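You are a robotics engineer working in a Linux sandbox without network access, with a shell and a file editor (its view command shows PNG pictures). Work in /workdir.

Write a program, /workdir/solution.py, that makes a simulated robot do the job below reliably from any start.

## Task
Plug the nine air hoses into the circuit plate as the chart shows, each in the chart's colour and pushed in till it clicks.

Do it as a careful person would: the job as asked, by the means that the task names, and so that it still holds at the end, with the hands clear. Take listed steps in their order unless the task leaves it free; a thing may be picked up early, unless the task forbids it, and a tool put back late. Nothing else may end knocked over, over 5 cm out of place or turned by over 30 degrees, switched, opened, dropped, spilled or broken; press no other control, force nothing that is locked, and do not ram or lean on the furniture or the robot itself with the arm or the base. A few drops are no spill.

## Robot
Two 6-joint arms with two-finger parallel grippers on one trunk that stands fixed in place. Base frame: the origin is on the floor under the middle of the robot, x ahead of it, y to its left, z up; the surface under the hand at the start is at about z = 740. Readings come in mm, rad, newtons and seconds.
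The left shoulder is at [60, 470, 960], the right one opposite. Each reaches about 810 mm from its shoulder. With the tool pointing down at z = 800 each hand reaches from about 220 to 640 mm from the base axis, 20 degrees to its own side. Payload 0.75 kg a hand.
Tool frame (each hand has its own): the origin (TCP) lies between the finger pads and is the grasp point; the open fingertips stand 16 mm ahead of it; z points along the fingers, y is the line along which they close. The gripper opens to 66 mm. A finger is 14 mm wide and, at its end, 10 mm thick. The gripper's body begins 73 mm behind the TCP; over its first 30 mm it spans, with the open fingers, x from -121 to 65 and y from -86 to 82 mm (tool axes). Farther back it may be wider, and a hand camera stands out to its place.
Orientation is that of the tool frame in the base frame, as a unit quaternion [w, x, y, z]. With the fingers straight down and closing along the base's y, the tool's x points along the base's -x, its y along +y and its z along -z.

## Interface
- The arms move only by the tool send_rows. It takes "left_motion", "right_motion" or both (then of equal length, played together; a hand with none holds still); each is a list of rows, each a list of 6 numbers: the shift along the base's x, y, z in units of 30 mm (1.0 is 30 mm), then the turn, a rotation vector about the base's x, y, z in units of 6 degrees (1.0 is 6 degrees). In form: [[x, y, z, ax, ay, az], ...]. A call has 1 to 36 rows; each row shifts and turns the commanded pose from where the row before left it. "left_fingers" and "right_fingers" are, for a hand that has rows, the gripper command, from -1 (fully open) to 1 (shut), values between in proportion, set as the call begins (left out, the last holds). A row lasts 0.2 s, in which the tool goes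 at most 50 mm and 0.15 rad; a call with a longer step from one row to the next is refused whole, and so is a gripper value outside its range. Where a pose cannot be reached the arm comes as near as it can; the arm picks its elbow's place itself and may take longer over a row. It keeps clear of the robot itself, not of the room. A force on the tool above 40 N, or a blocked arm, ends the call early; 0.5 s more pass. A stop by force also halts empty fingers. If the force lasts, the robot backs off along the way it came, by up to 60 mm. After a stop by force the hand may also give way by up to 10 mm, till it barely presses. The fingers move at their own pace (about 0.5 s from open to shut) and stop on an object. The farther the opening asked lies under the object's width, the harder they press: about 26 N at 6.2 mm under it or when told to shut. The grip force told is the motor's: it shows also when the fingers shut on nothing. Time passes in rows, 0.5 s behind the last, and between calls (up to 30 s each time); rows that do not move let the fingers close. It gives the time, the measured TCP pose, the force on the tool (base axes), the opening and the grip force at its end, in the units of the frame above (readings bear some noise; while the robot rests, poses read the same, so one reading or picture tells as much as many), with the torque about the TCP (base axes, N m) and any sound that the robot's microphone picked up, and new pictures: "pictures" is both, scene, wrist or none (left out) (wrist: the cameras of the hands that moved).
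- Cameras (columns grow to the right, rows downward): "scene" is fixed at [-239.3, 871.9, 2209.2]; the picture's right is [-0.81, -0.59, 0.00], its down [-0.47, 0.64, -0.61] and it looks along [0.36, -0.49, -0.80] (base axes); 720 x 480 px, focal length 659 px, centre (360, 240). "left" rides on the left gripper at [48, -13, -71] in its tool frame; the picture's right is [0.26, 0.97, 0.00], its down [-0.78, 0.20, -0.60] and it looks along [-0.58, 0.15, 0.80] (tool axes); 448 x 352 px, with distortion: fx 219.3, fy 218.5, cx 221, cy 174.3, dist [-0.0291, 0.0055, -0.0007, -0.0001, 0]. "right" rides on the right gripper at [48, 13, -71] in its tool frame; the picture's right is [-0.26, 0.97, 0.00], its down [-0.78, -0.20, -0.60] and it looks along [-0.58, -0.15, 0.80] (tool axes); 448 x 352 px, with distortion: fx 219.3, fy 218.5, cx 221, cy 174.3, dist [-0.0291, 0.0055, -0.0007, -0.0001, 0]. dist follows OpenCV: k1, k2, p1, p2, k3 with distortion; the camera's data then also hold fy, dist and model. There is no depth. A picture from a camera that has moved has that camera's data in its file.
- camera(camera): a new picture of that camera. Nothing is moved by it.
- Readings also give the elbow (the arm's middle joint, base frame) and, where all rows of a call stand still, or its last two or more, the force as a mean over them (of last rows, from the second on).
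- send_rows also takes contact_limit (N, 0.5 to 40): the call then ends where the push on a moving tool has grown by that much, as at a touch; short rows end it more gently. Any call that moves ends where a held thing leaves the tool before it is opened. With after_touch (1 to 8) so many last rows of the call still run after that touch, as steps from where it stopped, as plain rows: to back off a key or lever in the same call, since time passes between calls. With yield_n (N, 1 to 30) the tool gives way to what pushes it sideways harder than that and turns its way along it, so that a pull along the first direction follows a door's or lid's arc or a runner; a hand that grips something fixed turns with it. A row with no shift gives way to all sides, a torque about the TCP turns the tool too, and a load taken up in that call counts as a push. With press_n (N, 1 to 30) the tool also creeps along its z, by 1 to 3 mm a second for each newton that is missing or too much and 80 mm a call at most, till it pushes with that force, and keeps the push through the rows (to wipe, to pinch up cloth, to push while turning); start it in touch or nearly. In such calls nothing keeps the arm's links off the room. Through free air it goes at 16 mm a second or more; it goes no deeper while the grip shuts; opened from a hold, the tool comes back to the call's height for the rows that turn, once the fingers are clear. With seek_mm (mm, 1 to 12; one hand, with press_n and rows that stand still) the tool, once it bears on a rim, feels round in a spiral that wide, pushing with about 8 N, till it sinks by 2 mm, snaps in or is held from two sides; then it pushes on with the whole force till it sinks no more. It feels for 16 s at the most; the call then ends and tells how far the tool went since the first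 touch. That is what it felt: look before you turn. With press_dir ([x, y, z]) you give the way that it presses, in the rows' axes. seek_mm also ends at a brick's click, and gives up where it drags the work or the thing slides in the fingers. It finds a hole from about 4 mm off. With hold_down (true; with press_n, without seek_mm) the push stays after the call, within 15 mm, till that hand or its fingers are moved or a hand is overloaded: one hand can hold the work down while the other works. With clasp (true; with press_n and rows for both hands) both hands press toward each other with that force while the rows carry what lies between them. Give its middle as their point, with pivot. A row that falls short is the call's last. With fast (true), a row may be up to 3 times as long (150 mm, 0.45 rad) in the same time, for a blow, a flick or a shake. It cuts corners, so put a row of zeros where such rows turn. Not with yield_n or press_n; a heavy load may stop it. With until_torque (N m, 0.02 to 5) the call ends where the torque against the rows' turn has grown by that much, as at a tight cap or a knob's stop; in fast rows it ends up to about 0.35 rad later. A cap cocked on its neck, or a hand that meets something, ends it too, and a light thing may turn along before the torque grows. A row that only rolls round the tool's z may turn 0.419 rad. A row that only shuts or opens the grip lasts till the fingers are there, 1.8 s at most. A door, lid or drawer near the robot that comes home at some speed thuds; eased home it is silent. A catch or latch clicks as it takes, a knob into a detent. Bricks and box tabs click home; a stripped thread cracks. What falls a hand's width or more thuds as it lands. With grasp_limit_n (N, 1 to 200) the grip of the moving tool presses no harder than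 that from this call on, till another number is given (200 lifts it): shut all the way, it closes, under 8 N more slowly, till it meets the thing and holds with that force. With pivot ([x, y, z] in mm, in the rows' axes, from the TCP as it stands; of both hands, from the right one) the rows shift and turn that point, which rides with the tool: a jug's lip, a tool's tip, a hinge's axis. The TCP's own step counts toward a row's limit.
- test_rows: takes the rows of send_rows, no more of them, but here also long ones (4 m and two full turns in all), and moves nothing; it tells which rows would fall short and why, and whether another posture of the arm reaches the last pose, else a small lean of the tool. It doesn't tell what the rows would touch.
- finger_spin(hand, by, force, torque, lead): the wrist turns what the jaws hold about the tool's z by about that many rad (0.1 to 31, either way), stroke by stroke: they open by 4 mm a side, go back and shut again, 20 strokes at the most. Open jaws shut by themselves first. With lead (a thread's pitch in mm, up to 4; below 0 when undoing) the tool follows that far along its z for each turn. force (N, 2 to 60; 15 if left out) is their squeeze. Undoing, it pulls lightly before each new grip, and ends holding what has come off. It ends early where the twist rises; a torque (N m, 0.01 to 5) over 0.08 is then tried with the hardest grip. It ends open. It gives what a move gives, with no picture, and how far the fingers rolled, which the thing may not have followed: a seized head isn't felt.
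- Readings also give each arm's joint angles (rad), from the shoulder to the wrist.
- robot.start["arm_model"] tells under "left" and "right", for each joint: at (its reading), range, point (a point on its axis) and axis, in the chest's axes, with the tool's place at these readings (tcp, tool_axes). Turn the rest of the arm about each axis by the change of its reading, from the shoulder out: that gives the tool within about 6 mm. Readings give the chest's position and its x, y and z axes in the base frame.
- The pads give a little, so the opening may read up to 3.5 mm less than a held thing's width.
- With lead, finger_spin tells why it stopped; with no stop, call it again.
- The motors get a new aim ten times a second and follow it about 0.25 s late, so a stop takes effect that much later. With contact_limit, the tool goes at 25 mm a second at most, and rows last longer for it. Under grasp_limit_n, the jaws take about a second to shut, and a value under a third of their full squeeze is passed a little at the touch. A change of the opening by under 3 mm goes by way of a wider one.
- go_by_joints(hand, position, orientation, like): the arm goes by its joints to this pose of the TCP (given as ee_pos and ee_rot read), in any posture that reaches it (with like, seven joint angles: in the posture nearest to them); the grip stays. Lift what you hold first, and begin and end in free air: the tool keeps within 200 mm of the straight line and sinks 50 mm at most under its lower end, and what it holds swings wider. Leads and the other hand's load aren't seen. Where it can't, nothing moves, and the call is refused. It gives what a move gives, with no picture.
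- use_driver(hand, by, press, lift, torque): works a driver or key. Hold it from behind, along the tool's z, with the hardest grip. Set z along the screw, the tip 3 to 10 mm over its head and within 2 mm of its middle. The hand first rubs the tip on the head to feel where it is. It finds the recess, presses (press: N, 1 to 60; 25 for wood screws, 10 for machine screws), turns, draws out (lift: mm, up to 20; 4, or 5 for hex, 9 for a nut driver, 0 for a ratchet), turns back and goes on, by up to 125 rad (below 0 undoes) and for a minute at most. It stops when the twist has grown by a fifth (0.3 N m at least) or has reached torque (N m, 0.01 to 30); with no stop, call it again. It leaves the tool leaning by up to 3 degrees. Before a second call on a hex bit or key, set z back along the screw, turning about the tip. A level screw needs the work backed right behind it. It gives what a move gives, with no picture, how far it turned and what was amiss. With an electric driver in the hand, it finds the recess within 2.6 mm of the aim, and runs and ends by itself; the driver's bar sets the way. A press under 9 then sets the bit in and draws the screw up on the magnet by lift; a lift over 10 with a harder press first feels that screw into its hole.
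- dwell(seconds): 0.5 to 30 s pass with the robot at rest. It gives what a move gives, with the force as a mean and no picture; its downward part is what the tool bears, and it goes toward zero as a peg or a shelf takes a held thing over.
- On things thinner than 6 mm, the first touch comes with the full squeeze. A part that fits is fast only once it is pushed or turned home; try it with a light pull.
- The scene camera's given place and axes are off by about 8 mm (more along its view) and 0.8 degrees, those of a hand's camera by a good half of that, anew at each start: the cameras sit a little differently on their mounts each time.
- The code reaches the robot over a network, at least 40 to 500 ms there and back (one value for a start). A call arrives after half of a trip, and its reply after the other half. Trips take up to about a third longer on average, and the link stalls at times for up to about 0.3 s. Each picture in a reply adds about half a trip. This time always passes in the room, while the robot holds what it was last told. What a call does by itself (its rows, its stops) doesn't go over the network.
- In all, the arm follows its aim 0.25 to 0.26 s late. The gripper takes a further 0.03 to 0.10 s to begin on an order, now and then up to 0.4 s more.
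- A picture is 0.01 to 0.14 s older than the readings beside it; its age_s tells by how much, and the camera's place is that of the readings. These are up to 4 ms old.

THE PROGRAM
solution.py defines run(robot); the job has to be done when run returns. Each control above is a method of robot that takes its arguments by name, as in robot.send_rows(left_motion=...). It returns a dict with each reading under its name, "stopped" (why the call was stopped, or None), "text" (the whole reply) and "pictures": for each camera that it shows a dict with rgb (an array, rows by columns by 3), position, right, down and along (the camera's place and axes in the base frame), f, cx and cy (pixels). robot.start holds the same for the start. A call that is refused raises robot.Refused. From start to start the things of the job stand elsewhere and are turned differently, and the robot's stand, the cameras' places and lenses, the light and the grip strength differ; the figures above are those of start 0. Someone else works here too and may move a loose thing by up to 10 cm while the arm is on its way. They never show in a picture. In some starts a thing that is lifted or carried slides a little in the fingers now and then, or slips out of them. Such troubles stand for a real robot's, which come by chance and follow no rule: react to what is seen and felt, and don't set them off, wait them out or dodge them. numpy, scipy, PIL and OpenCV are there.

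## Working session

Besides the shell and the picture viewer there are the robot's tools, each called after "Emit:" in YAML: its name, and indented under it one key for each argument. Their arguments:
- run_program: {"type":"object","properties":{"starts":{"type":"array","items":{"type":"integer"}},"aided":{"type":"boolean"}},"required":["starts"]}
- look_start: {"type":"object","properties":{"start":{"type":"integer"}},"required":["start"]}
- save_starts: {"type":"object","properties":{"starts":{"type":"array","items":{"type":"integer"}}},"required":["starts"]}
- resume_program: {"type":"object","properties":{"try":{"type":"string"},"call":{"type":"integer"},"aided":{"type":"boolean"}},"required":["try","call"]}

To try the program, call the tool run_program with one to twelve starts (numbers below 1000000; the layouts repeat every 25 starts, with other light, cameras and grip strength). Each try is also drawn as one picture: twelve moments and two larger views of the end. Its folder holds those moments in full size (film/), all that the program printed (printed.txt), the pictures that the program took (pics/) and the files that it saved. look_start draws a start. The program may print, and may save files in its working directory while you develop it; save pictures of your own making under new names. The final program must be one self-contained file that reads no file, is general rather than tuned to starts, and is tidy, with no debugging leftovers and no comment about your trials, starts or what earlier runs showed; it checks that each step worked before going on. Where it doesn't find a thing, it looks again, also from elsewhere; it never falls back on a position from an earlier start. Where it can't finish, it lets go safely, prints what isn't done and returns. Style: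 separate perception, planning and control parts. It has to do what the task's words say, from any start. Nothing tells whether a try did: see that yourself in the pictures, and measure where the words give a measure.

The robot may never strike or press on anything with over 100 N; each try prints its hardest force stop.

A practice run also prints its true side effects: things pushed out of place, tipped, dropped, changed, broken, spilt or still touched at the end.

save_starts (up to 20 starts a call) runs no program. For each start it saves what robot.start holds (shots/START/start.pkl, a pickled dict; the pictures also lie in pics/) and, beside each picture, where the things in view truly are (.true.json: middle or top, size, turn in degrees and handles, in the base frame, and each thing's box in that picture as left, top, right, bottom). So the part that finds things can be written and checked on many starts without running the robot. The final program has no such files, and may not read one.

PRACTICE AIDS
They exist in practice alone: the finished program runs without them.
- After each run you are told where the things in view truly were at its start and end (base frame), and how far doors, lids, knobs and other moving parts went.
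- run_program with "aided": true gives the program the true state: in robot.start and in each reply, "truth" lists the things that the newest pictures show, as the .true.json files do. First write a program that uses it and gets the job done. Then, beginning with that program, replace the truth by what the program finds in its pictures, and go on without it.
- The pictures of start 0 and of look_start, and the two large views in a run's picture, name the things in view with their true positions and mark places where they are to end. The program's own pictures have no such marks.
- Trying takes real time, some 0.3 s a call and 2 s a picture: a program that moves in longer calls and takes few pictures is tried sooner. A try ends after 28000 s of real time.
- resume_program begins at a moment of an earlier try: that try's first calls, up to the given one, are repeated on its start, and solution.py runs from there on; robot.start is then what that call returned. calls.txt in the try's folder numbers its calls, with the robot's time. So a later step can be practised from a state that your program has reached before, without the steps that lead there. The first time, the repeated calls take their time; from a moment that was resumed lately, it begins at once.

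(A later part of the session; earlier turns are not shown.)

```bash
cd /workdir; cat src/d_plan.py | sed -n 330,640p; sed -n 280,300p src/f_job.py
```

```text
def places_round(place, radii, heights):
    return [place + radius * about_z(turn)[:, 0] + height * UP
            for radius in radii for turn in np.radians(np.arange(0, 360, 30)) for height in heights]


def rest_postures(scene, hand):
    return postures_near(hand, Pose([scene.plate.p[0] - 30, 330 * SIDE[hand], 1030], leaning(-0.3 * SIDE[hand], 0.2)))


def on_bench(scene, place):
    """Whether a plug can lie at a place; the chart and the next bench have things of the same colours."""
    x, y, _ = scene.plate.to_local(place)
    return -180 < x < 420 and abs(y) < 620 and (place[2] < TABLE_Z + 15 or scene.clearances(place[None])[2] > 25)


def viewing_postures(hand, place, distance):
    """Postures in which the camera has a free view of a place, as much from above as the arm allows."""
    for tilt in np.radians([-20, 0, 15, 30, 45]):
        R = leaning(heading(place - SHOULDER[hand]) * max(tilt, 0) / 0.8, tilt)
        pose = Pose(place - R @ (np.array([48.0, 0, -71]) + distance * np.array([-0.34, 0, 0.94])), R)
        if any(q[2] > 0.6 for q in postures(hand, pose)):
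            break
    return postures_near(hand, pose)


def plan_pick(scene, plugs, neighbours):
    """The easiest of some lying plugs to pick: cost and (plug, hand, grip, posture)."""
    options = []
    for plug, hand, angle in itertools.product(plugs, HANDS, (GRIP_ANGLE, GRIP_ANGLE + 0.09, np.pi / 2)):
        grip = table_grip(angle)
        pose = pose_around(Plug(plug.centre, plug.axis * [1, 1, 0]), grip, heading(-plug.axis))
        points = np.array([other.point(s) for other in neighbours if other is not plug for s in (-15, 0, 15)])
        hemmed = shortfall(gaps_to_hand(hand, pose, PICK_OPENING, points), 11).sum() if len(points) else 0
        cost = (scene.crowding(hand, pose, PICK_OPENING) + hemmed + 80 * (angle - GRIP_ANGLE)
                + 30 * (1 - plug.quality) + 150 * plug.doubtful + 2 * abs(heading(-plug.axis)))
        options += [(cost + strain(q, True) + 300 * shortfall(q[2], 0.9), (plug, hand, grip, q)) for q in postures(hand, pose)]
    return cheapest(options)


def plan_pinch(scene, stretches):
    """The easiest way to pinch a lying hose at one of its stretches: cost and (hand, posture)."""
    options = []
    for stretch, hand, tilt in itertools.product(stretches, HANDS, (-0.6, -0.3, 0, 0.3, 0.6)):
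        for either in (stretch, stretch.reversed()):
            pose = pose_around(either, table_grip(np.pi / 2 + tilt), heading(-either.axis))
            options += [(strain(q, True) + 5 * abs(tilt) + scene.crowding(hand, pose, PINCH_OPENING), (hand, q))
                        for q in postures(hand, pose)]
    return cheapest(options)


def plan_retrieval(scene, plug, reaching):
    """The easiest way to take a plug, however it lies, by its barrel or its neck: cost and (plug, hand, grip, posture).

    `reaching` is each hand's cost of getting the plug to its port; a hand that takes the neck leaves that to the other.
    """
    def further(option):
        _, hand, _, q = option
        return sum(scene.crowding(hand, stand_off(forward(hand, q), (back, 0)), PICK_OPENING) for back in (0, 30))

    options = []
    for hand, angle, azimuth in itertools.product(HANDS, GRIP_ANGLE + np.arange(4) * 0.3, np.radians(range(0, 360, 15))):
        for grip, cost in ((table_grip(angle), reaching[hand]), (neck_grip(angle), reaching[OTHER[hand]] + 10)):
            pose = pose_around(plug, grip, azimuth)
            if pose.R[2, 2] < -0.4:
                options += [(cost + 25 * (angle - GRIP_ANGLE) + 30 * (1 - plug.quality) + 60 * plug.doubtful
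                             + strain(q, True), (plug, hand, grip, q)) for q in postures(hand, pose)]
    return cheapest(options, further)


def hanging_pose(length, grip, place, azimuth):
    """The pose of a hand that holds one end of a hose so that the other end's plug hangs near `place`."""
    R = leaning(azimuth, grip_angle(grip) - np.radians(38))
    return Pose(place - HANG_AHEAD * about_z(azimuth)[:, 0] + (length - 28) * UP, R)


def lifted_posture(hand, q, length):
    """The posture, turned from q as little as will do, in which a hand has lifted a picked hose clear of everything."""
    pose, options = forward(hand, q), []
    place = np.r_[pose.p[:2], HANDOVER_Z + length - 28]
    for tilt, inward, roll in itertools.product((0.3, 0.6, 0.9), range(0, 200, 20), (-0.5, 0, 0.5)):
        fingers = leaning(heading(place - SHOULDER[hand]), tilt)[:, 2]
        turn = rotation(unit(np.cross(pose.R[:, 2], fingers)) * angle_between(pose.R[:, 2], fingers))
        lifted = Pose(place - inward * unit(fingers * [1, 1, 0]), turn @ pose.R @ about_z(roll))
        options += [(norm(other - q) + 0.01 * inward + 3 * tilt + 100 * shortfall(other[2], 0.85), other)
                    for other in postures(hand, lifted, 0.1)]
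    return chosen(cheapest(options), 'lift the hose')


def hose_load(scene, colour, grips, anchors):
    """The cost of the hose in hand as a function of the hands' poses and openings."""
    def load(poses, openings):
        ends = [seated_plug(scene.port(name)) for name in anchors] + [AIR_GRIP.carried(poses[hand]) for hand in grips]
        cost = sum(scene.obstruction(grip.carried(poses[hand])) for hand, grip in grips.items())
        if len(ends) == 1:
            hanging = Plug(np.r_[ends[0].point(-HANG_AHEAD)[:2], ends[0].centre[2] - length + 28], -UP)
            cost += scene.obstruction(hanging)
            hose = np.linspace(ends[0].point(-HANG_AHEAD), hanging.centre, 12)
        else:
            cost += tautness(length, ends)
            hose = hose_room(ends, length)
        return cost + sum(3 * entanglement(hand, poses[hand], openings[hand] if hand in grips else FULL_OPENING, hose)
                          for hand in HANDS if len(ends) == 2 or hand not in grips)

    length = free_length(colour, *grips.values()) if grips else 0
    return load if grips else lambda poses, openings: 0.0


def way_back(scene, hand, pose, opening):
    """Where an empty hand draws back to: along its fingers if there is room, else more steeply."""
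    shifts = [rise * UP - back * pose.R[:, 2] for back, rise in ((60, 0), (50, 20), (30, 40), (0, 50))]
    return min((pose.shifted(shift) for shift in shifts), key=lambda goal: 0.2 * (goal.p - pose.p)[2] + sum(
        scene.crowding(hand, pose.shifted(share * (goal.p - pose.p)), opening) for share in (0.5, 1)))


def grasp_target(plug, grip):
    """What to aim the grip at: a hanging hose curves from the plug's tail towards the upright."""
    if not by_the_neck(grip):
        return plug
    axis = unit(plug.axis - UP)
    return Plug(plug.tail + (BARREL_HALF + FERRULE_LENGTH) * axis, axis)


def stand_off(pose, stage):
    fingers = pose.R[:, 2]
    return pose.shifted(-stage[0] * fingers - stage[1] * unit(fingers * [1, 1, 0]))


class Handover:
    """The holder's posture that lets a plug hang at `place`, and the way the other hand comes for it."""

    def __init__(self, holder, holding, place, grip, azimuth, taking):
        self.holder, self.taker = holder, OTHER[holder]
        self.holding, self.place, self.grip, self.azimuth, self.taking = holding, place, grip, azimuth, taking

    def suits(self, pose):
        """Whether the taker reaches a pose about as easily as the planned one."""
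        q = nearest_posture(self.taker, pose, self.taking)
        return q is not None and strain(q, True) < strain(self.taking, True) + 4

    def clash(self):
        held, taking = forward(self.holder, self.holding), forward(self.taker, self.taking)
        return sum(0.5 * clash({self.holder: held, self.taker: stand_off(taking, stage)},
                               {self.holder: HOLDING, self.taker: FULL_OPENING}) for stage in STAND_OFFS)


def handovers(scene, holder, hold, place, grip, hose=()):
    """The handovers at one place with their costs; hold(place, azimuth) is the holder's pose, `hose` the hose's room."""
    taker, holds, takes = OTHER[holder], [], []
    for azimuth in azimuths(holder, 25, 100, 15):
        pose = hold(place, azimuth)
        holds += [(strain(q) + 2 * scene.crowding(holder, pose, HOLDING) + 3 * entanglement(holder, pose, HOLDING, hose),
                   azimuth, q) for q in postures(holder, pose)]
    for azimuth in azimuths(taker, 25, 115, 15) if holds else []:
        poses = [stand_off(pose_around(Plug(place, -UP), grip, azimuth), stage) for stage in STAND_OFFS]
        for q in postures(taker, poses[-1]):
            waiting = nearest_posture(taker, poses[0], q)
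            if waiting is not None:
                cost = sum(scene.crowding(taker, pose, FULL_OPENING) + entanglement(taker, pose, FULL_OPENING, hose)
                           for pose in poses) / 2
                takes.append((cost + strain(waiting) + 2 * strain(q, True) + 40 * shortfall(abs(q[4]), 0.5)
                              + 20 * shortfall(q[2], 1.0), azimuth, q))
    cost = scene.obstruction(Plug(place, -UP))
    return [(cost + a + b + 10 * shortfall(abs(azimuth - holding_azimuth), 2.4),
             Handover(holder, holding, place, grip, azimuth, taking))
            for a, holding_azimuth, holding in holds for b, azimuth, taking in takes]


def plan_handover(scene, colour, holder, held, grip, site):
    """Where, near `site`, to let a hose hang so that the other hand can take its free end with `grip`."""
    def hold(place, azimuth):
        return hanging_pose(free_length(colour, held), held, place, azimuth)

    places = [np.array([scene.plate.p[0] + x, y, HANDOVER_Z]) for x in (-20, 20, 60) for y in range(-200, 201, 40)]
    return cheapest([(cost + 0.02 * norm((place - site)[:2]), option) for place in places
                     for cost, option in handovers(scene, holder, hold, place, grip)], Handover.clash)


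def plan_anchored_handover(scene, colour, holder, held, name):
    """Where to hold a hose whose other end is in the port `name`, to pass from its neck to its plug or back."""
    def hold(place, azimuth):
        return pose_around(Plug(place, -UP), held, azimuth)

    def ends(place):
        return [seated, Plug(place + (NECK - 6) * UP, -UP)]

    seated, length = seated_plug(scene.port(name)), free_length(colour, NECK_GRIP)
    grip = AIR_GRIP if by_the_neck(held) else NECK_GRIP
    places = [(tautness(length, ends(place)) + 0.002 * shortfall(place[2] - seated.centre[2], 110), place)
              for place in places_round(seated.centre, (50, 75, 100), range(35, 140, 20))]
    return cheapest([(base + cost, option) for base, place in places if base + scene.obstruction(Plug(place, -UP)) < 30
                     for cost, option in handovers(scene, holder, hold, place, grip, hose_room(ends(place), length))],
                    Handover.clash)


class Way:
    """One hand's way down to a port with its plug, and back without it."""

    def __init__(self, scene, hand, name, grip, azimuth, seated):
        self.hand, self.name, self.grip, self.azimuth, self.seated = hand, name, grip, azimuth, seated
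        self.port = scene.port(name)
        pose = forward(hand, seated)
        self.inward = [pose.shifted(rise * UP) for rise in (0, 45, 90)]
        self.outward = [pose.shifted(-back * pose.R[:, 2] + rise * UP)
                        for back, rise in ((0, 0), (30, 0), (60, 0), (60, 45), (60, 90))]

    def over(self, height):
        """The posture that has the hand a height over where the plug is seated."""
        return shifted_posture(self.hand, self.seated, height * UP)

    def crowding(self, scene, after):
        """The cost of this way; `after` is the scene once the plug is in."""
        pushing = forward(self.hand, self.seated + deflection(self.hand, self.seated, -15 * UP))
        return (np.dot([scene.crowding(self.hand, pose, HOLDING) for pose in self.inward], [1, 0.5, 0.3])
                + 0.5 * shortfall(platform_gap(self.hand, pushing, HOLDING), 10)
                + 2 * entanglement(self.hand, self.inward[0], HOLDING, after.hose(self.name))
                + 0.6 * sum((scene if index < 2 else after).crowding(self.hand, pose, RELEASE_OPENING)
                            for index, pose in enumerate(self.outward)))

    def clash(self, other):
        """The cost of the other hand being at a pose meanwhile."""
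        openings = {self.hand: RELEASE_OPENING, OTHER[self.hand]: HOLDING}
        return sum(clash({self.hand: pose, OTHER[self.hand]: other}, openings)
                   for pose in (self.inward[1], self.outward[0], self.outward[3]))


def ways_to(scene, hand, name, grip):
    """A hand's ways to a port as (cost, way), the cheapest first."""
    ways, after = [], scene.with_ports(name)
    for azimuth in azimuths(hand, -20, 130, 7.5):
        pose = pose_around(seated_plug(scene.port(name)), grip, azimuth)
        q = min(postures(hand, pose), key=strain, default=None)
        if q is not None:
            way = Way(scene, hand, name, grip, azimuth, q)
            ways.append((strain(q, True) + strain(way.over(25), True) + way.crowding(scene, after), way))
    return sorted(ways, key=lambda pair: pair[0])


def plan_first_plug(scene, colour, hand, ports, grips):
    """A hand's way to the first of two ports: cost and (way, the posture in which the other hand holds the hose)."""
    other, seated = OTHER[hand], seated_plug(scene.port(ports[0]))
    length, ways = free_length(colour, grips[other]), ways_to(scene, hand, ports[0], grips[hand])[:6]
    stand_in = AIR_GRIP if by_the_neck(grips[other]) else grips[other]

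    def crowding(pose, hose):
        return 3 * entanglement(other, pose, HOLDING, hose) + sum(
            weight * scene.crowding(other, pose.shifted(rise * UP), HOLDING)
            + scene.obstruction(grips[other].carried(pose.shifted(rise * UP))) for weight, rise in ((2, 0), (1, 50)))

    options = []
    for place in places_round(seated.centre, (60, 90, 120), range(55, 180, 25)) if ways else []:
        ends = [seated, Plug(place, -UP)]
        cost = (tautness(length, ends) + 0.002 * shortfall(100, slack(length, ends))
                + 0.02 * norm((place - scene.port(ports[1]))[:2]))
        if cost < 30:
            hose = hose_room(ends, length)
            poses = [pose_around(ends[1], stand_in, azimuth) for azimuth in azimuths(other, 10, 110, 20)]
            waits = [(cost + strain(q) + crowding(pose, hose), q) for pose in poses for q in postures(other, pose)]
            for way_cost, way in ways if waits else []:
                way_cost += 2 * entanglement(hand, way.inward[0], HOLDING, hose)
                options += [(way_cost + wait_cost, (way, q)) for wait_cost, q in waits]
    return cheapest(options, lambda option: option[0].clash(forward(other, option[1])))


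def plan_roles(scene, colour, ports):
    """Which hand plugs in where: cost and the two (hand, port) in order. One hand may have to do both."""
    options = []
    for names, hands in itertools.product(itertools.permutations(ports), itertools.product(HANDS, repeat=2)):
        costs = [cheapest(ways_to(before, hand, name, AIR_GRIP))[0]
                 for before, hand, name in zip((scene, scene.with_ports(names[0])), hands, names)]
        options.append((sum(costs) + 12 * (hands[0] == hands[1]), (names, hands, costs[0])))

    def further(option):
        names, (hand, last), counted = option
        grips = {hand: AIR_GRIP, OTHER[hand]: NECK_GRIP if hand == last else AIR_GRIP}
        cost = plan_first_plug(scene, colour, hand, names, grips)[0] - counted
        if hand == last:
            cost += plan_anchored_handover(scene.with_ports(names[0]), colour, OTHER[hand], NECK_GRIP, names[0])[0]
        return cost

    cost, best = cheapest(options, further)
    return cost, best and list(zip(best[1], best[0]))


class HoleSearch:
    """Where a port's hole probably is, from where the camera puts it, given where the pin has met the rim."""

    STEP = 0.5

    def __init__(self, azimuth):
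        marks = np.arange(-6, 6.1, self.STEP)
        ahead, aside = np.meshgrid(marks, marks)
        self.offsets = np.stack([ahead, aside, 0 * ahead], -1) @ about_z(azimuth).T
        spread = ((ahead + 0.7) / 1.3) ** 2 + (aside / 0.8) ** 2
        self.belief = np.exp(-spread / 2) + 0.03 * np.exp(-spread / 12)

    def best(self):
        chance = ndimage.gaussian_filter(self.belief, 1.0 / self.STEP)
        return self.offsets[np.unravel_index(chance.argmax(), chance.shape)]

    def missed(self, landing):
        distance = np.linalg.norm((self.offsets - landing)[..., :2], axis=-1)
        self.belief *= 1 - 0.95 / (1 + np.exp((distance - 1.8) / 0.3))
        self.travel({hand: [lifted_posture(hand, self.rig.posture(hand), HOSE_LENGTH[self.colour])]})
        self.require_hold(hand)

    def pull_clear(self, hand, q):
        """Pinch a hose whose plugs cannot be picked where they lie, and drag it towards the open table."""
        rig, plate, goal = self.rig, self.scene.plate, forward(hand, q)
        with self.planned({hand: q}):
            self.travel({hand: [shifted_posture(hand, q, 60 * UP)]}, openings={hand: PINCH_OPENING})
            self.lower(hand, goal, 25)
            self.lower(hand, goal, 10)
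            rig.settle(hand, goal, 1.2, 3)
            rig.fingers(hand, 0)
            if rig.width(hand) < 1.2:
                raise Trouble('the fingers have missed the hose')
        shift = 80 * unit((plate.to_world([40, 400 * np.sign(goal.p[1] - plate.p[1]), 0]) - goal.p) * [0.5, 1, 0])
        self.glide({hand: goal.shifted(shift + 12 * UP)}, 50.0)
        self.let_go(hand)

    def retrieve(self, centre, reaching):
        """Take hold again of a hose that has come to rest near a place on the plate."""
        rig = self.rig
```

```bash
cd /workdir; cat src/e_control.py; ls runs/027_start78 | head -80; tail -40 runs/027_start78/log.txt | cut -c1-220; cat runs/027_start78/printed.txt | tail
```

```text
# =============================================================================
# Control: moving the arms and taking pictures
# =============================================================================

ROW_UNITS = np.array([30.0] * 3 + [np.radians(6.0)] * 3)
ROWS_PER_CALL = 36


def finger_command(opening):
    return float(np.clip(1 - 2 * opening / FULL_OPENING, -1, 1))


def fell_short(reply):
    return any('out of reach' in key for key in reply)


class Play:
    """Predicts where the soft joints of an arm come to rest, relative to their command."""

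    def __init__(self, hand):
        self.hand = hand
        self.learnt = np.zeros((2, 6))      # for falling and for rising joints

    def lag(self, q, direction):
        """Reading minus command; `direction` runs from -1 (falling) to 1 (rising) for each joint."""
        elbow, wrist, tool = arm_frames(self.hand, q)
        outward = unit(np.r_[(wrist - SHOULDER[self.hand])[:2], 0])
        lever = 0.6 * wrist + 0.4 * tool.p
        sag = np.array([0, 3.7e-5 * (lever - SHOULDER[self.hand]) @ outward,
                        2.7e-5 * (lever - elbow) @ outward, 0, 0, 0])
        friction = np.array([0.003, 0.004, 0.004, 0.003, 0.003, 0.002]) + 0.55 * np.abs(sag)
        rising = (direction + 1) / 2
        return sag - direction * friction + (1 - rising) * self.learnt[0] + rising * self.learnt[1]

    def observe(self, q, direction, lag):
        surprise = np.clip(lag - self.lag(q, direction), -0.01, 0.01)
        self.learnt += 0.35 * surprise * np.array([direction <= -1, direction >= 1])


class Rig:
    """The robot, moved and read in true poses."""

    def __init__(self, robot):
        self.robot = robot
        self.readings = dict(robot.start)
        self.calibration = Calibration()
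        self.play = {hand: Play(hand) for hand in HANDS}
        self.command = {hand: self.read_pose(hand) for hand in HANDS}
        self.adrift = set(HANDS)        # hands whose commanded pose is only estimated
        self.openings = {hand: FULL_OPENING for hand in HANDS}
        self.sounds = ''

    # ---- readings ----

    def take_in(self, reply):
        self.readings.update(reply)
        self.sounds += ' ' + str(reply.get('heard', ''))
        return reply

    def heard(self, sound):
        """Whether a sound has been heard since this was last asked."""
        before, self.sounds = self.sounds, self.sounds.replace(sound, '')
        return before != self.sounds

    def joints(self, hand):
        return joint_angles(self.readings, hand)

    def posture(self, hand):
        return self.joints(hand) + self.calibration.joint_errors(hand)

    def read_pose(self, hand):
        return Pose(self.readings[hand + '_ee_pos'], from_quaternion(self.readings[hand + '_ee_rot']))

    def pose(self, hand):
        return self.calibration.correction(hand, self.joints(hand)) @ self.read_pose(hand)

    def width(self, hand):
        return float(self.readings[hand + '_width'])

    def force(self, hand):
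        return np.array(self.readings[hand + '_ft_force'], float)

    def look(self, hand):
        data = self.take_in(self.robot.camera(camera=hand))['pictures'][hand]
        picture = Picture(hand, data, self.joints(hand))
        picture.pose = self.calibration.camera_pose(picture)
        return picture

    # ---- motion ----

    def send(self, commands, openings=None):
        """Play equally long lists of commanded poses, one list for each hand that takes part."""
        chains = {hand: [self.command[hand]] for hand in commands}
        for poses in zip(*commands.values()):
            steps = [chain[-1].step_to(pose) for chain, pose in zip(chains.values(), poses)]
            parts = 1 + int(max(max(norm(step[:3]) / 48, norm(step[3:]) / 0.145) for step in steps))
            for chain, step in zip(chains.values(), steps):
                chain += [chain[-1].moved(step * (k + 1) / parts) for k in range(parts)]
        fingers = {hand + '_fingers': finger_command(opening) for hand, opening in (openings or {}).items()}
        self.openings.update(openings or {})
        while True:
            rows = {hand + '_motion': [(a.step_to(b) / ROW_UNITS).tolist() for a, b in zip(chain[:ROWS_PER_CALL], chain[1:])]
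                    for hand, chain in chains.items()}
            reply = self.take_in(self.robot.send_rows(pictures='none', **rows, **fingers))
            chains = {hand: chain[ROWS_PER_CALL:] or chain[-1:] for hand, chain in chains.items()}
            self.command.update({hand: chain[0] for hand, chain in chains.items()})
            if reply['stopped'] or fell_short(reply):
                self.command.update({hand: self.command_for(hand, self.joints(hand), np.zeros(6)) for hand in chains})
                self.adrift.update(chains)
                return reply
            if max(map(len, chains.values())) == 1:
                return reply

    def command_for(self, hand, q, direction):
        """The pose to command for the joints, arriving in `direction`, to come to rest at the readings q."""
        return forward(hand, q - self.play[hand].lag(q, direction))

    def go_by_joints(self, hand, posture):
        """Go to a true posture by an absolute command, after which the commanded pose is known."""
        q = posture - self.calibration.joint_errors(hand)
        pose = self.command_for(hand, q, np.clip((q - self.joints(hand)) / 0.004, -1, 1))
        try:
            reply = self.take_in(self.robot.go_by_joints(
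                hand=hand, position=pose.p.tolist(), orientation=to_quaternion(pose.R), like=np.insert(q, 2, 0).tolist()))
        except self.robot.Refused:
            return False
        if reply['stopped']:
            self.command[hand] = self.command_for(hand, self.joints(hand), np.zeros(6))
            self.adrift.add(hand)
        else:
            self.command[hand] = pose
            self.adrift.discard(hand)
        return not reply['stopped']

    def fingers(self, hand, opening):
        self.send({hand: [self.command[hand]] * 3}, {hand: opening})

    def wait(self, seconds):
        self.take_in(self.robot.dwell(seconds=seconds))

    def progress(self, paths):
        """The share of their paths that the hands have come."""
        poses, scale = {hand: self.pose(hand) for hand in paths}, [1] * 3 + [100] * 3
        return min(np.linspace(0, 1, 51), key=lambda share: sum(
            norm(poses[hand].step_to(forward(hand, along(path, share))) * scale) for hand, path in paths.items()))

    def follow(self, paths, speed, openings=None):
        """Move along paths, each a list of true postures, at up to `speed` mm/s. Returns what went wrong, or None.

        Where rows fall short, mostly at a straight wrist, the arms go on by their joints for a stretch.
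        """
        for _ in range(4):
            reply = self.stream(paths, speed, openings)
            if reply['stopped'] or not fell_short(reply):
                return reply['stopped']
            shares = np.minimum(self.progress(paths) + np.arange(0.04, 0.3, 0.02), 1)
            bent = [share for share in shares if all(abs(along(path, share)[4]) > 0.2 for path in paths.values())]
            paths = stretches(paths, (bent or shares[-1:])[0], 1)
            if not all(self.go_by_joints(hand, path[0]) for hand, path in paths.items()):
                break
        return 'the way is out of reach'

    def stream(self, paths, speed, openings):
        """Send paths as rows that start and stop gently and allow for the joints' play."""
        grid = np.linspace(0, 1, 41)
        effort = np.zeros(len(grid) - 1)
        for hand, path in paths.items():
            qs = np.array([along(path, s) for s in grid])
            poses = [forward(hand, q) for q in qs]
            steps = np.array([a.step_to(b) for a, b in zip(poses, poses[1:])])
            effort = np.max([effort, np.linalg.norm(steps[:, :3], axis=1) / (0.2 * speed),
                             np.linalg.norm(steps[:, 3:], axis=1) / 0.11,
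                             np.abs(np.diff(qs, axis=0)).max(1) / 0.2], axis=0)
        done = np.r_[0, np.cumsum(effort + 1e-6)]
        pace = np.minimum(1, np.minimum(*(np.arange(1, int(done[-1]) + 5)[::d] for d in (1, -1))) / 4)
        marks = np.interp(np.cumsum(pace) / pace.sum() * done[-1], done, grid)
        commands, directions = {}, {}
        for hand, path in paths.items():
            errors = self.calibration.joint_errors(hand)
            qs = np.array([along(path, s) for s in np.r_[0, marks]]) - errors
            direction, commands[hand] = np.zeros(6), []
            slack = self.command_for(hand, qs[0], direction).step_to(self.command[hand])
            for before, q, share in zip(qs, qs[1:], np.linspace(1, 0, len(qs))[1:]):
                direction = np.clip(direction + (q - before) / 0.004, -1, 1)
                commands[hand].append(self.command_for(hand, q, direction).moved(slack * share ** 4))
            directions[hand] = direction
        reply = self.send(commands, openings)
        for hand in set(paths) - self.adrift:
            self.play[hand].observe(self.joints(hand), directions[hand], self.joints(hand) - self.commanded_joints(hand))
        return reply

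    def joint_step(self, hand, step):
        """The joints' changes for a small step of the tool (shift and turn), and the direction of each."""
        weights = np.array([1.0] * 3 + [90.0] * 3)
        J = arm_jacobian(hand, self.joints(hand)) * weights[:, None]
        ease = np.diag([10.0, 10.0, 10.0, 25.0, 15.0, 15.0]) ** 2
        change = np.linalg.solve(J.T @ J + ease, J.T @ (step * weights))
        moving = np.abs(change) * np.linalg.norm(J, axis=0) > 0.35
        return change * moving, np.sign(change) * moving

    def nudge(self, hand, step):
        """Make a small step, allowing for the joints' play."""
        q, play = self.joints(hand), self.play[hand]
        change, direction = self.joint_step(hand, step)
        commanded = self.commanded_joints(hand)
        slack = np.clip((q - commanded - play.lag(q, direction)) * direction, 0, None)
        commanded += change + 0.85 * direction * slack
        stride = self.command[hand].step_to(forward(hand, commanded))
        rows = 2 + int(max(norm(stride[:3]) / 8, norm(stride[3:]) / 0.06))
        reply = self.send({hand: [self.command[hand].moved(stride * (k + 1) / rows) for k in range(rows)]})
        if hand not in self.adrift:
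            moved = (self.joints(hand) - q) * direction > 0.0015
            play.observe(q, direction * moved, self.joints(hand) - commanded)
        return reply

    def exert(self, hand, shift, forces):
        """Command a small shift and, on top of it, what the soft joints need to exert one force after the other."""
        q = self.joints(hand)
        change, direction = self.joint_step(hand, np.r_[shift, 0, 0, 0])
        unloaded = q + change - self.play[hand].lag(q, direction)
        poses = [self.command[hand]]
        for force in forces:
            stride = poses[-1].step_to(forward(hand, unloaded + deflection(hand, q, force)))
            rows = 2 + int(max(norm(stride[:3]) / 8, norm(stride[3:]) / 0.06))
            poses += [poses[-1].moved(stride * (k + 1) / rows) for k in range(rows)]
        return self.send({hand: poses[1:]})

    def commanded_joints(self, hand):
        q = self.joints(hand)
        J = arm_jacobian(hand, q) * np.array([1.0] * 3 + [200.0] * 3)[:, None]
        for _ in range(3):
            gap = forward(hand, q).step_to(self.command[hand]) * ([1.0] * 3 + [200.0] * 3)
            q = q + np.linalg.solve(J.T @ J + 25 * np.eye(6), J.T @ gap)
        return q

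    def settle(self, hand, goal, tolerance=1.0, tries=5):
        """Nudge the tool till it is within `tolerance` mm of `goal`; returns the distance left."""
        for _ in range(tries):
            step = self.pose(hand).step_to(goal)
            if norm(step[:3]) < tolerance and norm(step[3:]) < 0.03:
                break
            if self.nudge(hand, step)['stopped'] or -self.force(hand) @ unit(step[:3]) > 22:
                break
        return norm(goal.p - self.pose(hand).p)

calls.txt
cp_101.pkl
cp_115.pkl
cp_128.pkl
cp_141.pkl
cp_155.pkl
cp_163.pkl
cp_167.pkl
cp_183.pkl
cp_202.pkl
cp_215.pkl
cp_24.pkl
cp_251.pkl
cp_322.pkl
cp_332.pkl
cp_336.pkl
cp_348.pkl
cp_362.pkl
cp_37.pkl
cp_376.pkl
cp_389.pkl
cp_404.pkl
cp_426.pkl
cp_439.pkl
cp_451.pkl
cp_52.pkl
cp_66.pkl
cp_78.pkl
cp_90.pkl
film
film.png
log.txt
pics
printed.txt
solution.py
   # >> settle left
446 send_rows t=933.5 left n=3 p=[411.3, 419.7, 761.3] F=[8.6, -1.9, -4.1] w=28.0   
   # left [-0.22  0.74  0.82 -0.28 -0.26 -0.02]
   # >> settle left
447 send_rows t=935.0 left n=3 p=[410.9, 420.3, 757.5] F=[-1.5, -0.2, 4.4] w=28.0   
   # left [ 0.18  0.16 -0.38  0.17  0.35  0.03]
   # >> close left
448 send_rows t=936.6 left n=3 p=[410.8, 420.8, 757.4] F=[-1.6, 0.3, 5.4] w=12.4 {'left_fingers': 1.0}  
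449 camera {'camera': 'left'}
   # expected [-0.4 -0.1 12.1] ax[ 0.81 -0.    0.58] q1.00 ang 54.2 got [-1.   0.3 13.4] ax[ 0.83 -0.01  0.55] q0.88 ang 56.4
450 send_rows t=939.6 left n=8 p=[431.2, 404.5, 826.4] F=[-0.1, 0.3, -5.1] w=12.4   
451 send_rows t=944.6 left n=20 p=[430.6, 405.4, 1207.7] F=[1.5, -0.4, -4.1] w=12.3   
   # CHECKPOINT 451 451
   # >> hand_over
452 send_rows t=949.6 left n=18 p=[302.4, 98.2, 1205.0] F=[-4.5, 7.0, -9.8] w=12.3   
453 send_rows t=954.7 right n=21 p=[378.6, -44.1, 1054.3] F=[-6.1, -3.5, -0.2] w=66.0 {'right_fingers': -1.0}  
454 camera {'camera': 'right'}
   # hanging [337.1   6.8 986.6] ax[-0.13  0.17 -0.98] q0.83 ang -172.2
455 send_rows t=957.7 right n=7 p=[358.0, -34.1, 1005.4] F=[0.6, 0.4, 2.8] w=66.0   
456 camera {'camera': 'right'}
   # hanging [355.6  38.5 982.1] ax[ 0.05 -0.02 -1.  ] q0.96 ang 177.3
457 dwell t=960.2  {'seconds': 1.0}  
458 send_rows t=962.3 right n=6 p=[372.6, 2.2, 1007.6] F=[-6.3, -5.8, -1.2] w=66.0   
459 camera {'camera': 'right'}
   # hanging [340.8  35.9 980.8] ax[ 0.07 -0.17 -0.98] q0.83 ang 175.8
460 dwell t=964.8  {'seconds': 1.0}  
461 send_rows t=966.6 right n=5 p=[355.1, 2.1, 1007.6] F=[4.1, 3.5, -2.2] w=66.0   
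462 camera {'camera': 'right'}
   # hanging [339.6  39.  979.9] ax[-0.   -0.01 -1.  ] q0.85 ang -179.8
463 send_rows t=969.3 right n=6 p=[342.9, 31.0, 990.9] F=[0.5, 0.8, 2.2] w=66.0   
464 camera {'camera': 'right'}
   # hanging [339.4  39.1 980.2] ax[ 0.02 -0.07 -1.  ] q1.00 ang 178.9
   # >> settle right
465 send_rows t=972.7 right n=2 p=[343.8, 30.5, 989.4] F=[-5.2, -5.5, -1.5] w=66.0   
466 send_rows t=974.3 right n=2 p=[344.7, 32.2, 993.9] F=[-4.6, -4.6, -0.5] w=66.0   
467 send_rows t=975.5 right n=2 p=[342.4, 32.3, 988.8] F=[2.6, 1.9, 2.3] w=66.0   
   # left [ 1.63 -0.37  2.62  0.43 -0.38  0.12]
   # >> close right
468 send_rows t=977.4 right n=3 p=[341.9, 32.7, 989.0] F=[-2.6, -3.1, -0.1] w=12.2 {'right_fingers': 1.0}  
469 camera {'camera': 'right'}
159 Setback: the plug has shifted in the fingers
243 Setback: a move has failed: the way is out of reach
```

```bash
cd /workdir; ls -la runs/027_start78/pics | tail -8; tail -5 runs/027_start78/calls.txt; cat runs/027_start78/printed.txt; ls -la --time-style=full-iso runs/027_start78/ | tail -22; cat dev/rec.py; free -m; df -h /workdir /tmp
```

```text
-rw-r--r-- 1 agent agent    277 Jan  1  1970 511_right.json
-rw-r--r-- 1 agent agent 198838 Jan  1  1970 511_right.png
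-rw-r--r-- 1 agent agent    278 Jan  1  1970 514_right.json
-rw-r--r-- 1 agent agent 199267 Jan  1  1970 514_right.png
-rw-r--r-- 1 agent agent    273 Jan  1  1970 516_right.json
-rw-r--r-- 1 agent agent 203893 Jan  1  1970 516_right.png
-rw-r--r-- 1 agent agent    277 Jan  1  1970 521_right.json
-rw-r--r-- 1 agent agent 197493 Jan  1  1970 521_right.png
465 972.7 s send_rows
466 974.3 s send_rows
467 975.5 s send_rows
468 977.4 s send_rows
469 977.6 s camera
159 Setback: the plug has shifted in the fingers
243 Setback: a move has failed: the way is out of reach
-rw-r--r--  1 agent agent 4815283 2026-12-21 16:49:14.336431984 +0000 cp_322.pkl
-rw-r--r--  1 agent agent 4815450 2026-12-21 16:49:37.112972980 +0000 cp_332.pkl
-rw-r--r--  1 agent agent 4815308 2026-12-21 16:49:50.356433225 +0000 cp_336.pkl
-rw-r--r--  1 agent agent 4815465 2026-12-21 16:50:13.356434018 +0000 cp_348.pkl
-rw-r--r--  1 agent agent 4815330 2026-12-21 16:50:48.872435242 +0000 cp_362.pkl
-rw-r--r--  1 agent agent 4814398 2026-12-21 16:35:02.912402640 +0000 cp_37.pkl
-rw-r--r--  1 agent agent 4815001 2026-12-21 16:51:14.017189015 +0000 cp_376.pkl
-rw-r--r--  1 agent agent 4815230 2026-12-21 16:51:37.800436928 +0000 cp_389.pkl
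-rw-r--r--  1 agent agent 4815395 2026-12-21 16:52:03.932437829 +0000 cp_404.pkl
-rw-r--r--  1 agent agent 4815270 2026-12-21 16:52:46.356439291 +0000 cp_426.pkl
-rw-r--r--  1 agent agent 4815112 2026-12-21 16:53:06.472439984 +0000 cp_439.pkl
-rw-r--r--  1 agent agent 4815339 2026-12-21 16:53:54.196993933 +0000 cp_451.pkl
-rw-r--r--  1 agent agent 4814565 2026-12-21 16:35:51.572404317 +0000 cp_52.pkl
-rw-r--r--  1 agent agent 4814448 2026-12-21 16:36:47.768406254 +0000 cp_66.pkl
-rw-r--r--  1 agent agent 4814298 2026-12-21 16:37:22.328407445 +0000 cp_78.pkl
-rw-r--r--  1 agent agent 4814524 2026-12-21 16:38:00.184408750 +0000 cp_90.pkl
drwxr-xr-x  2 agent agent    4096 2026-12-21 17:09:36.340474099 +0000 film
-rw-r--r--  1 agent agent 1354160 1970-01-01 00:00:00.000000000 +0000 film.png
-rw-r--r--  1 agent agent   49246 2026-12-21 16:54:43.732443336 +0000 log.txt
drwxr-xr-x  2 agent agent   12288 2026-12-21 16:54:43.456443327 +0000 pics
-rw-r--r--  1 agent agent     105 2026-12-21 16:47:07.952427628 +0000 printed.txt
-rw-r--r--  1 agent agent  115380 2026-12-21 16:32:28.688397325 +0000 solution.py

# ---------------- development only ----------------
import pickle, traceback, time, copy
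np.set_printoptions(precision=2, suppress=True, linewidth=200)
D=np.radians
class Rec:
    def __init__(s,robot): s.r=robot; s.start=robot.start; s.Refused=robot.Refused; s.n=0; s.f=open('log.txt','w'); s.pics=[]; s.moves=[]; s.t0=time.time(); s.last=dict(robot.start)
    def __getattr__(s,name):
        def call(**k):
            o=getattr(s.r,name)(**k); s.n+=1; s.last.update(o)
            ex={a:b for a,b in o.items() if a not in('stopped','text','t','pictures','truth','chest position','chest axes','stops so far') and not a.startswith(('left_','right_')) and 'joints allow' not in a}
            if name=='camera': s.f.write(f'{s.n} camera {k}\n')
            else:
                hs=[h for h in HANDS if h+'_motion' in k or k.get('hand')==h]
                s.f.write(f"{s.n} {name} t={o.get('t')} "+' '.join(f"{h} n={len(k.get(h+'_motion',[]))} p={o[h+'_ee_pos']} F={o[h+'_ft_force']} w={o[h+'_width']}" for h in hs)+f" {({a:b for a,b in k.items() if not a.endswith('motion') and a!='pictures'}) or ''} {(o.get('stopped') or '')[:110]} {({a:b for a,b in ex.items() if not a.startswith('stopped')}) or ''}\n")
            s.f.flush(); return o
        return call
def note(*a):
    REC.f.write('   # '+' '.join(str(x.round(2) if isinstance(x,np.ndarray) else round(x,2) if isinstance(x,float) else x) for x in a)+'\n'); REC.f.flush()
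_look=Rig.look
def _look2(self,hand):
    p=_look(self,hand); REC.pics.append((REC.n,p,{h:self.pose(h) for h in HANDS})); return p
Rig.look=_look2
_send=Rig.send
def _send2(self,commands,*a,**k):
    o=_send(self,commands,*a,**k)
    for h in commands: REC.moves.append((REC.n,h,commands[h][-1],{x:y for x,y in o.items() if x.startswith(h) or x=='stopped'},k))
    return o
Rig.send=_send2
def plain(o):
    if isinstance(o,Picture): return {'__cls':'Picture',**{k:plain(v) for k,v in o.__dict__.items() if k not in('colours','brightness','brass','_purity')},'_purity':{}}
    if type(o).__name__ in globals() and hasattr(o,'__dict__') and not isinstance(o,(Rec,np.ndarray)): return {'__cls':type(o).__name__,**{k:plain(v) for k,v in o.__dict__.items() if k not in('robot','rig')}}
    if isinstance(o,dict): return {k:plain(v) for k,v in o.items()}
    if isinstance(o,(list,tuple)): return type(o)(plain(v) for v in o)
    return o
def unplain(o):
    if isinstance(o,dict):
        d={k:unplain(v) for k,v in o.items() if k!='__cls'}
        if '__cls' not in o: return d
        x=object.__new__(globals()[o['__cls']]); x.__dict__.update(d); return x
    if isinstance(o,(list,tuple)): return type(o)(unplain(v) for v in o)
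    return o
def checkpoint(rig,name,**extra):
    note('CHECKPOINT',name,REC.n); pickle.dump(plain(dict(rig=rig,**extra)),open(f'cp_{name}.pkl','wb'))
def restore(path):
    d=unplain(pickle.load(open('/workdir/runs/'+path,'rb'))); d['rig'].robot=REC; return d
def harness(fn,robot):
    global REC
    REC=Rec(robot)
    try: fn(REC)
    except Exception: note(traceback.format_exc()); __import__("builtins").print(traceback.format_exc()[-600:])
    finally:
        pickle.dump(plain(REC.pics),open('pics.pkl','wb')); pickle.dump(plain(REC.moves),open('moves.pkl','wb')); note('real',time.time()-REC.t0)
               total        used        free      shared  buff/cache   available
Mem:            3987         352        3107          13         753        3634
Swap:              0           0           0
Filesystem      Size  Used Avail Use% Mounted on
/dev/vda        252G  7.5G   74G  10% /
/dev/vda        252G  7.5G   74G  10% /
```

```bash
cd /workdir; cat src/c_plugs.py
```

```text
# =============================================================================
# Perception: plugs and hoses
# =============================================================================

# The barrel's outline as (place along the axis, radius); the pin is at the positive end.
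BARREL_PROFILE = [(-BARREL_HALF, BARREL_RADIUS - 2.1), (2.2 - BARREL_HALF, BARREL_RADIUS),
                  (BARREL_HALF - 1.3, BARREL_RADIUS), (BARREL_HALF, BARREL_RADIUS - 1.3)]


class Plug:
    """The middle of a plug's barrel and the direction in which its pin points."""

    def __init__(self, centre, axis, quality=0.0, doubtful=False):
        self.centre = np.array(centre, float)
        self.axis = unit(axis)
        self.quality = quality      # the share of its outline that the pictures bear out
        self.doubtful = doubtful    # no hose is clearly seen to leave just one of its ends

    def point(self, along):
        return self.centre + np.multiply.outer(along, self.axis)

    @property
    def tip(self):
        return self.point(BARREL_HALF + PIN_LENGTH)

    @property
    def tail(self):
        return self.point(-BARREL_HALF - FERRULE_LENGTH)

    def carried(self, pose):
        """The same plug, given in the frame `pose`, in that frame's parent."""
        return Plug(pose.to_world(self.centre), pose.R @ self.axis, self.quality)

    def reversed(self):
        return Plug(self.centre, -self.axis, self.quality)

    def surface(self):
        across = CIRCLE[:, :2] @ np.array(perpendiculars(self.axis))
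        return np.vstack([self.point(along) + radius * across for along, radius in BARREL_PROFILE])


def outline(picture, plug, count=48):
    """Evenly spread points of the barrel's silhouette and their outward normals in the picture."""
    points = plug.surface()
    hull = cv2.convexHull(picture.project(points).astype(np.float32), returnPoints=False)[:, 0]
    points = points[np.r_[hull, hull[0]]]
    pixels = picture.project(points)
    run = np.r_[0, np.cumsum(np.linalg.norm(np.diff(pixels, axis=0), axis=1))]
    marks = (np.arange(count) + 0.5) * run[-1] / count
    spread = np.stack([np.interp(marks, run, coordinate) for coordinate in points.T], 1)
    tangents = np.diff(pixels, axis=0)[np.clip(np.searchsorted(run, marks) - 1, 0, len(hull) - 1)]
    normals = tangents[:, ::-1] * [1, -1] / (np.linalg.norm(tangents, axis=1, keepdims=True) + 1e-9)
    outward = np.sign(np.sum(normals * (picture.project(spread) - pixels.mean(0)), axis=1))
    return spread, normals * outward[:, None]


def find_edges(picture, colour, pixels, normals, reach):
    """How far along each normal the colour ends; NaN where it does not within `reach` pixels."""
    offsets = np.arange(-reach - 3, reach + 3.1, 0.5)
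    lines = pixels[:, None] + offsets[None, :, None] * normals[:, None]
    purity, colours = sample(picture.purity(colour), lines), sample(picture.colours, lines)
    drop = (purity[:, :-12] + purity[:, 3:-9] - purity[:, 9:-3] - purity[:, 12:]) / 2
    best = np.argmax(drop - 0.25 * (offsets[6:-6] / reach) ** 2, axis=1)
    rows = np.arange(len(pixels))
    window = colours[rows[:, None], best[:, None] + np.arange(1, 12)]
    contrast = window[:, 0] - window[:, -1]
    strength = np.sum(contrast ** 2, axis=1)
    inside = np.einsum('nkc,nc->nk', window - window[:, -1:], contrast) / (strength[:, None] + 1e-6)
    edge = offsets[best + 1] + 0.5 * (np.clip(inside, 0, 1).sum(1) - 0.5)
    seen = (drop[rows, best] > 0.3) & (strength > 12 ** 2) & np.all((pixels > 2) & (pixels < picture.size - 3), 1)
    return np.where(seen, edge, np.nan)


def fit_plug(pictures, colour, guess, prior, reach=6):
    """Fit the barrel's silhouette to the pictures. prior(plug) lists errors in standard deviations."""
    plug = guess
    for span in (reach, reach, 4, 3, 3):
        edges = []
        for picture in pictures:
            points, normals = outline(picture, plug)
            pixels = picture.project(points)
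            offsets = find_edges(picture, colour, pixels, normals, span)
            seen = np.isfinite(offsets)
            edges.append((picture, points[seen] - plug.centre, normals[seen],
                          (pixels + offsets[:, None] * normals)[seen]))
        turns = np.array(perpendiculars(plug.axis))

        def moved(x):
            return Plug(plug.centre + x[:3], rotation(x[3:] @ turns) @ plug.axis)

        def misfit(x):
            turn = rotation(x[3:] @ turns)
            return np.concatenate([np.sum((picture.project(plug.centre + x[:3] + arms @ turn.T) - found) * normals, 1)
                                   for picture, arms, normals, found in edges])

        step = robust_fit(lambda x: misfit(x) / (span / 6), [8, 8, 8, 0.3, 0.3], 3, lambda x: prior(moved(x)))
        agreeing = np.sum(np.abs(misfit(step)) < 1.0)
        plug = moved(step)
    plug.quality = agreeing / (48 * len(pictures))
    return plug


def barrel_blobs(picture, colour):
    """Thick patches of a hose's colour: centre pixel, long direction, width and length in pixels."""
    mask = (cv2.GaussianBlur(picture.purity(colour), (0, 0), 0.7) > 0.55).astype(np.uint8)
    mask = ndimage.binary_fill_holes(mask, np.ones((3, 3))) & (
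        cv2.morphologyEx(mask, cv2.MORPH_CLOSE, np.ones((5, 5), np.uint8)) > 0)
    thickness = cv2.distanceTransform(mask.astype(np.uint8), cv2.DIST_L2, cv2.DIST_MASK_PRECISE)
    unclaimed, blobs = thickness.copy(), []
    while unclaimed.max() > 2.2 and len(blobs) < 30:
        row, column = np.unravel_index(unclaimed.argmax(), unclaimed.shape)
        radius = float(unclaimed[row, column])
        labels, _ = ndimage.label(unclaimed > 0.62 * radius, np.ones((3, 3)))
        core = labels == labels[row, column]
        body = cv2.distanceTransform((~core).astype(np.uint8), cv2.DIST_L2, 5) < 0.62 * radius + 0.5
        unclaimed[cv2.dilate(body.astype(np.uint8), np.ones((3, 3), np.uint8)) > 0] = 0
        pixels = np.argwhere(body & mask)[:, ::-1].astype(float)
        variances, directions = np.linalg.eigh(np.cov(pixels.T))
        blobs.append((pixels.mean(0), directions[:, 1], 2 * radius - 0.5, np.sqrt(12 * variances[1])))
    return blobs


def hose_evidence(picture, colour, plug):
    """How clearly a hose of the colour leaves the plug's tail, from 0 to 1."""
    across = unit(np.cross(plug.axis, plug.centre - picture.pose.p))
    fans = [plug.tail + np.outer(np.arange(3, 16, 2), unit(slant * across - plug.axis))
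            for slant in np.linspace(-0.5, 0.5, 9)]
    return float(sample(picture.purity(colour), picture.project(np.array(fans))).mean(1).max())


def pin_forward(pictures, colour, plug):
    """The plug turned so that its hose leaves the tail, which is seldom the lower end."""
    margin = np.mean([hose_evidence(picture, colour, plug) - hose_evidence(picture, colour, plug.reversed())
                      for picture in pictures]) - 0.6 * plug.axis[2]
    return Plug(plug.centre, plug.axis if margin > 0 else -plug.axis, plug.quality, abs(margin) < 0.4)


def lying_prior(plug):
    return np.array([(plug.centre[2] - TABLE_Z - BARREL_RADIUS - 0.5) / 1.5, plug.axis[2] / 0.05])


def lying_plugs(picture, colour):
    """The plugs of a colour that lie on the table."""
    plugs = []
    for pixel, direction, width, length in barrel_blobs(picture, colour):
        centre, ahead = picture.on_level([pixel, pixel + direction], TABLE_Z + BARREL_RADIUS)
        size = width * picture.depth(centre) / picture.focal[0] / (2 * BARREL_RADIUS)
        if 0.7 < size < 1.4 and length > 1.1 * width:
            plug = fit_plug([picture], colour, Plug(centre, ahead - centre), lying_prior, 4)
            plug = fit_plug([picture], colour, pin_forward([picture], colour, plug), lying_prior, 3)
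            whole = picture.shows(plug.point(np.array([-BARREL_HALF, BARREL_HALF]))).all()
            if whole and plug.quality > 0.6 and abs(plug.axis[2]) < 0.35:
                plugs.append(pin_forward([picture], colour, plug))
    return plugs


def hose_stretches(picture, colour, plug):
    """The straight stretches of the hose that leaves a lying plug, each given as a plug lying in its place."""
    labels, _ = ndimage.label(picture.purity(colour) > 0.4, np.ones((3, 3)))
    pixels = np.argwhere(labels)
    if not len(pixels):
        return []
    points, labels = picture.on_level(pixels[:, ::-1], TABLE_Z + 3), labels[tuple(pixels.T)]
    start = np.linalg.norm(points - plug.point(-BARREL_HALF - FERRULE_LENGTH - 12), axis=1) < 12
    points, found = points[np.isin(labels, labels[start])], []
    for point in points:
        if all(norm(point - other.centre) > 10 for other in found):
            near = points[np.linalg.norm(points - point, axis=1) < 15, :2]
            variances, directions = np.linalg.eigh(np.cov(near.T, bias=True))
            if variances[0] < 2.3 ** 2 and variances[1] > 7.5 ** 2:
                found.append(Plug(np.r_[near.mean(0), TABLE_Z + BARREL_RADIUS], np.r_[directions[:, 1], 0]))
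    return found


def near_prior(expected, shift, turn):
    return lambda plug: np.r_[(plug.centre - expected.centre) / shift, (plug.axis - expected.axis) / turn]


def looks_like(picture, plug, other):
    """Whether two plugs are the same, given that a picture says little about distance."""
    sight, apart = other.centre - picture.pose.p, plug.centre - other.centre
    return norm(np.cross(unit(sight), apart)) < 10 and norm(apart) < 0.3 * norm(sight)


def loose_plugs(pictures, colour, seated):
    """The plugs of a colour, in any position, that two pictures from different places show besides the `seated` ones."""
    plugs, origins = [], np.array([picture.pose.p for picture in pictures])
    for blobs in itertools.product(*(barrel_blobs(picture, colour) for picture in pictures)):
        rays = np.array([picture.rays([blob[0], blob[0] + blob[1]]) for picture, blob in zip(pictures, blobs)])
        depths = np.linalg.lstsq(rays[:, 0].T * [1, -1], origins[1] - origins[0], rcond=None)[0]
        points = origins + depths[:, None] * rays[:, 0]
        sizes = depths * [blob[2] for blob in blobs] / pictures[0].focal[0] / (2 * BARREL_RADIUS)
        if norm(points[0] - points[1]) < 8 and norm(points[0] - origins[0]) < 350 and np.all((sizes > 0.65) & (sizes < 1.5)):
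            sight, across = unit(rays[0, 0]), unit(rays[0, 1] - rays[0, 0])
            guesses = [Plug(points.mean(0), np.cos(tilt) * across + np.sin(tilt) * sight) for tilt in (-1, -0.5, 0, 0.5, 1)]
            plug = max((fit_plug(pictures, colour, guess, near_prior(guess, 10, 1), 4) for guess in guesses),
                       key=lambda fit: fit.quality)
            plug = pin_forward(pictures, colour, plug)
            plugs.append(pin_forward(pictures, colour, fit_plug(pictures, colour, plug, near_prior(plug, 10, 1), 3)))
    return [plug for plug in plugs if plug.quality > 0.67
            and not any(all(looks_like(picture, plug, other) for picture in pictures) for other in seated)]


def shows_barrel(picture, colour, plug):
    """Whether a picture has the colour where it would show a plug's barrel."""
    return sample(picture.purity(colour), picture.project(plug.point(np.arange(-10, 5, 2)))).mean() > 0.3


def believed(tilt):
    """A picture says little about a tilt towards the camera, so only a large one is believed."""
    return tilt ** 3 / (tilt ** 2 + 0.1 ** 2)


def guess_plugs(picture, colour):
    """Plugs that would explain the thick patches of a colour, placed by their apparent size, pin down."""
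    guesses = []
    for pixel, direction, width, length in barrel_blobs(picture, colour):
        if width > 7 and length < 3.5 * width:
            ray, ahead = picture.rays([pixel, pixel + direction])
            centre = picture.pose.p + ray * 2 * BARREL_RADIUS * picture.focal[0] / width * np.sqrt(norm(ray))
            edge_on = unit(np.cross(ray, ahead))
            guesses.append(Plug(centre, edge_on[2] * edge_on - UP if length > 1.3 * width else -UP))
    return guesses


def hanging_plug(picture, colour, expected, tolerance, seated=()):
    """The plug, none of the `seated` ones, that hangs within `tolerance` mm of where it is expected, or None."""
    ahead, plugs = unit((expected.centre - picture.pose.p) * [1, 1, 0]), []
    for guess in [expected] + guess_plugs(picture, colour):
        if norm(guess.centre - expected.centre) < tolerance + 30:
            free = fit_plug([picture], colour, guess, lambda plug: plug.axis[:2] / 0.15)
            tilt = believed(free.axis @ ahead)
            start = Plug(free.centre, free.axis + (tilt - free.axis @ ahead) * ahead)
            plugs.append(fit_plug([picture], colour, start, lambda plug: (plug.axis[None] @ ahead - tilt) / 0.01, 3))
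    return max((plug for plug in plugs if plug.quality > 0.5 and norm(plug.centre - expected.centre) < tolerance
                and not any(looks_like(picture, plug, other) for other in seated)),
               key=lambda plug: plug.quality - norm(plug.centre - expected.centre) / 100, default=None)


def held_plug(picture, colour, tool, expected):
    """The plug between the fingers, in the tool's frame, fitted from where it is expected there."""
    def fit(start, axis, spread):
        def prior(plug):
            local = plug.carried(tool.inverse())
            return np.r_[local.centre[1] / 0.7, local.axis[1] / 0.02,
                         (local.centre - start.centre)[[0, 2]] / 3, np.cross(local.axis, axis)[1] / spread]

        return fit_plug([picture], colour, start.carried(tool), prior).carried(tool.inverse())

    free = fit(expected, expected.axis, 0.1)
    if norm(free.tip - expected.tip) > 2:
        free = fit(free, free.axis, 0.1)
    tilt = np.cross(expected.axis, free.axis)[1]
    return fit(free, about_y(believed(tilt)) @ expected.axis, 0.008)
```

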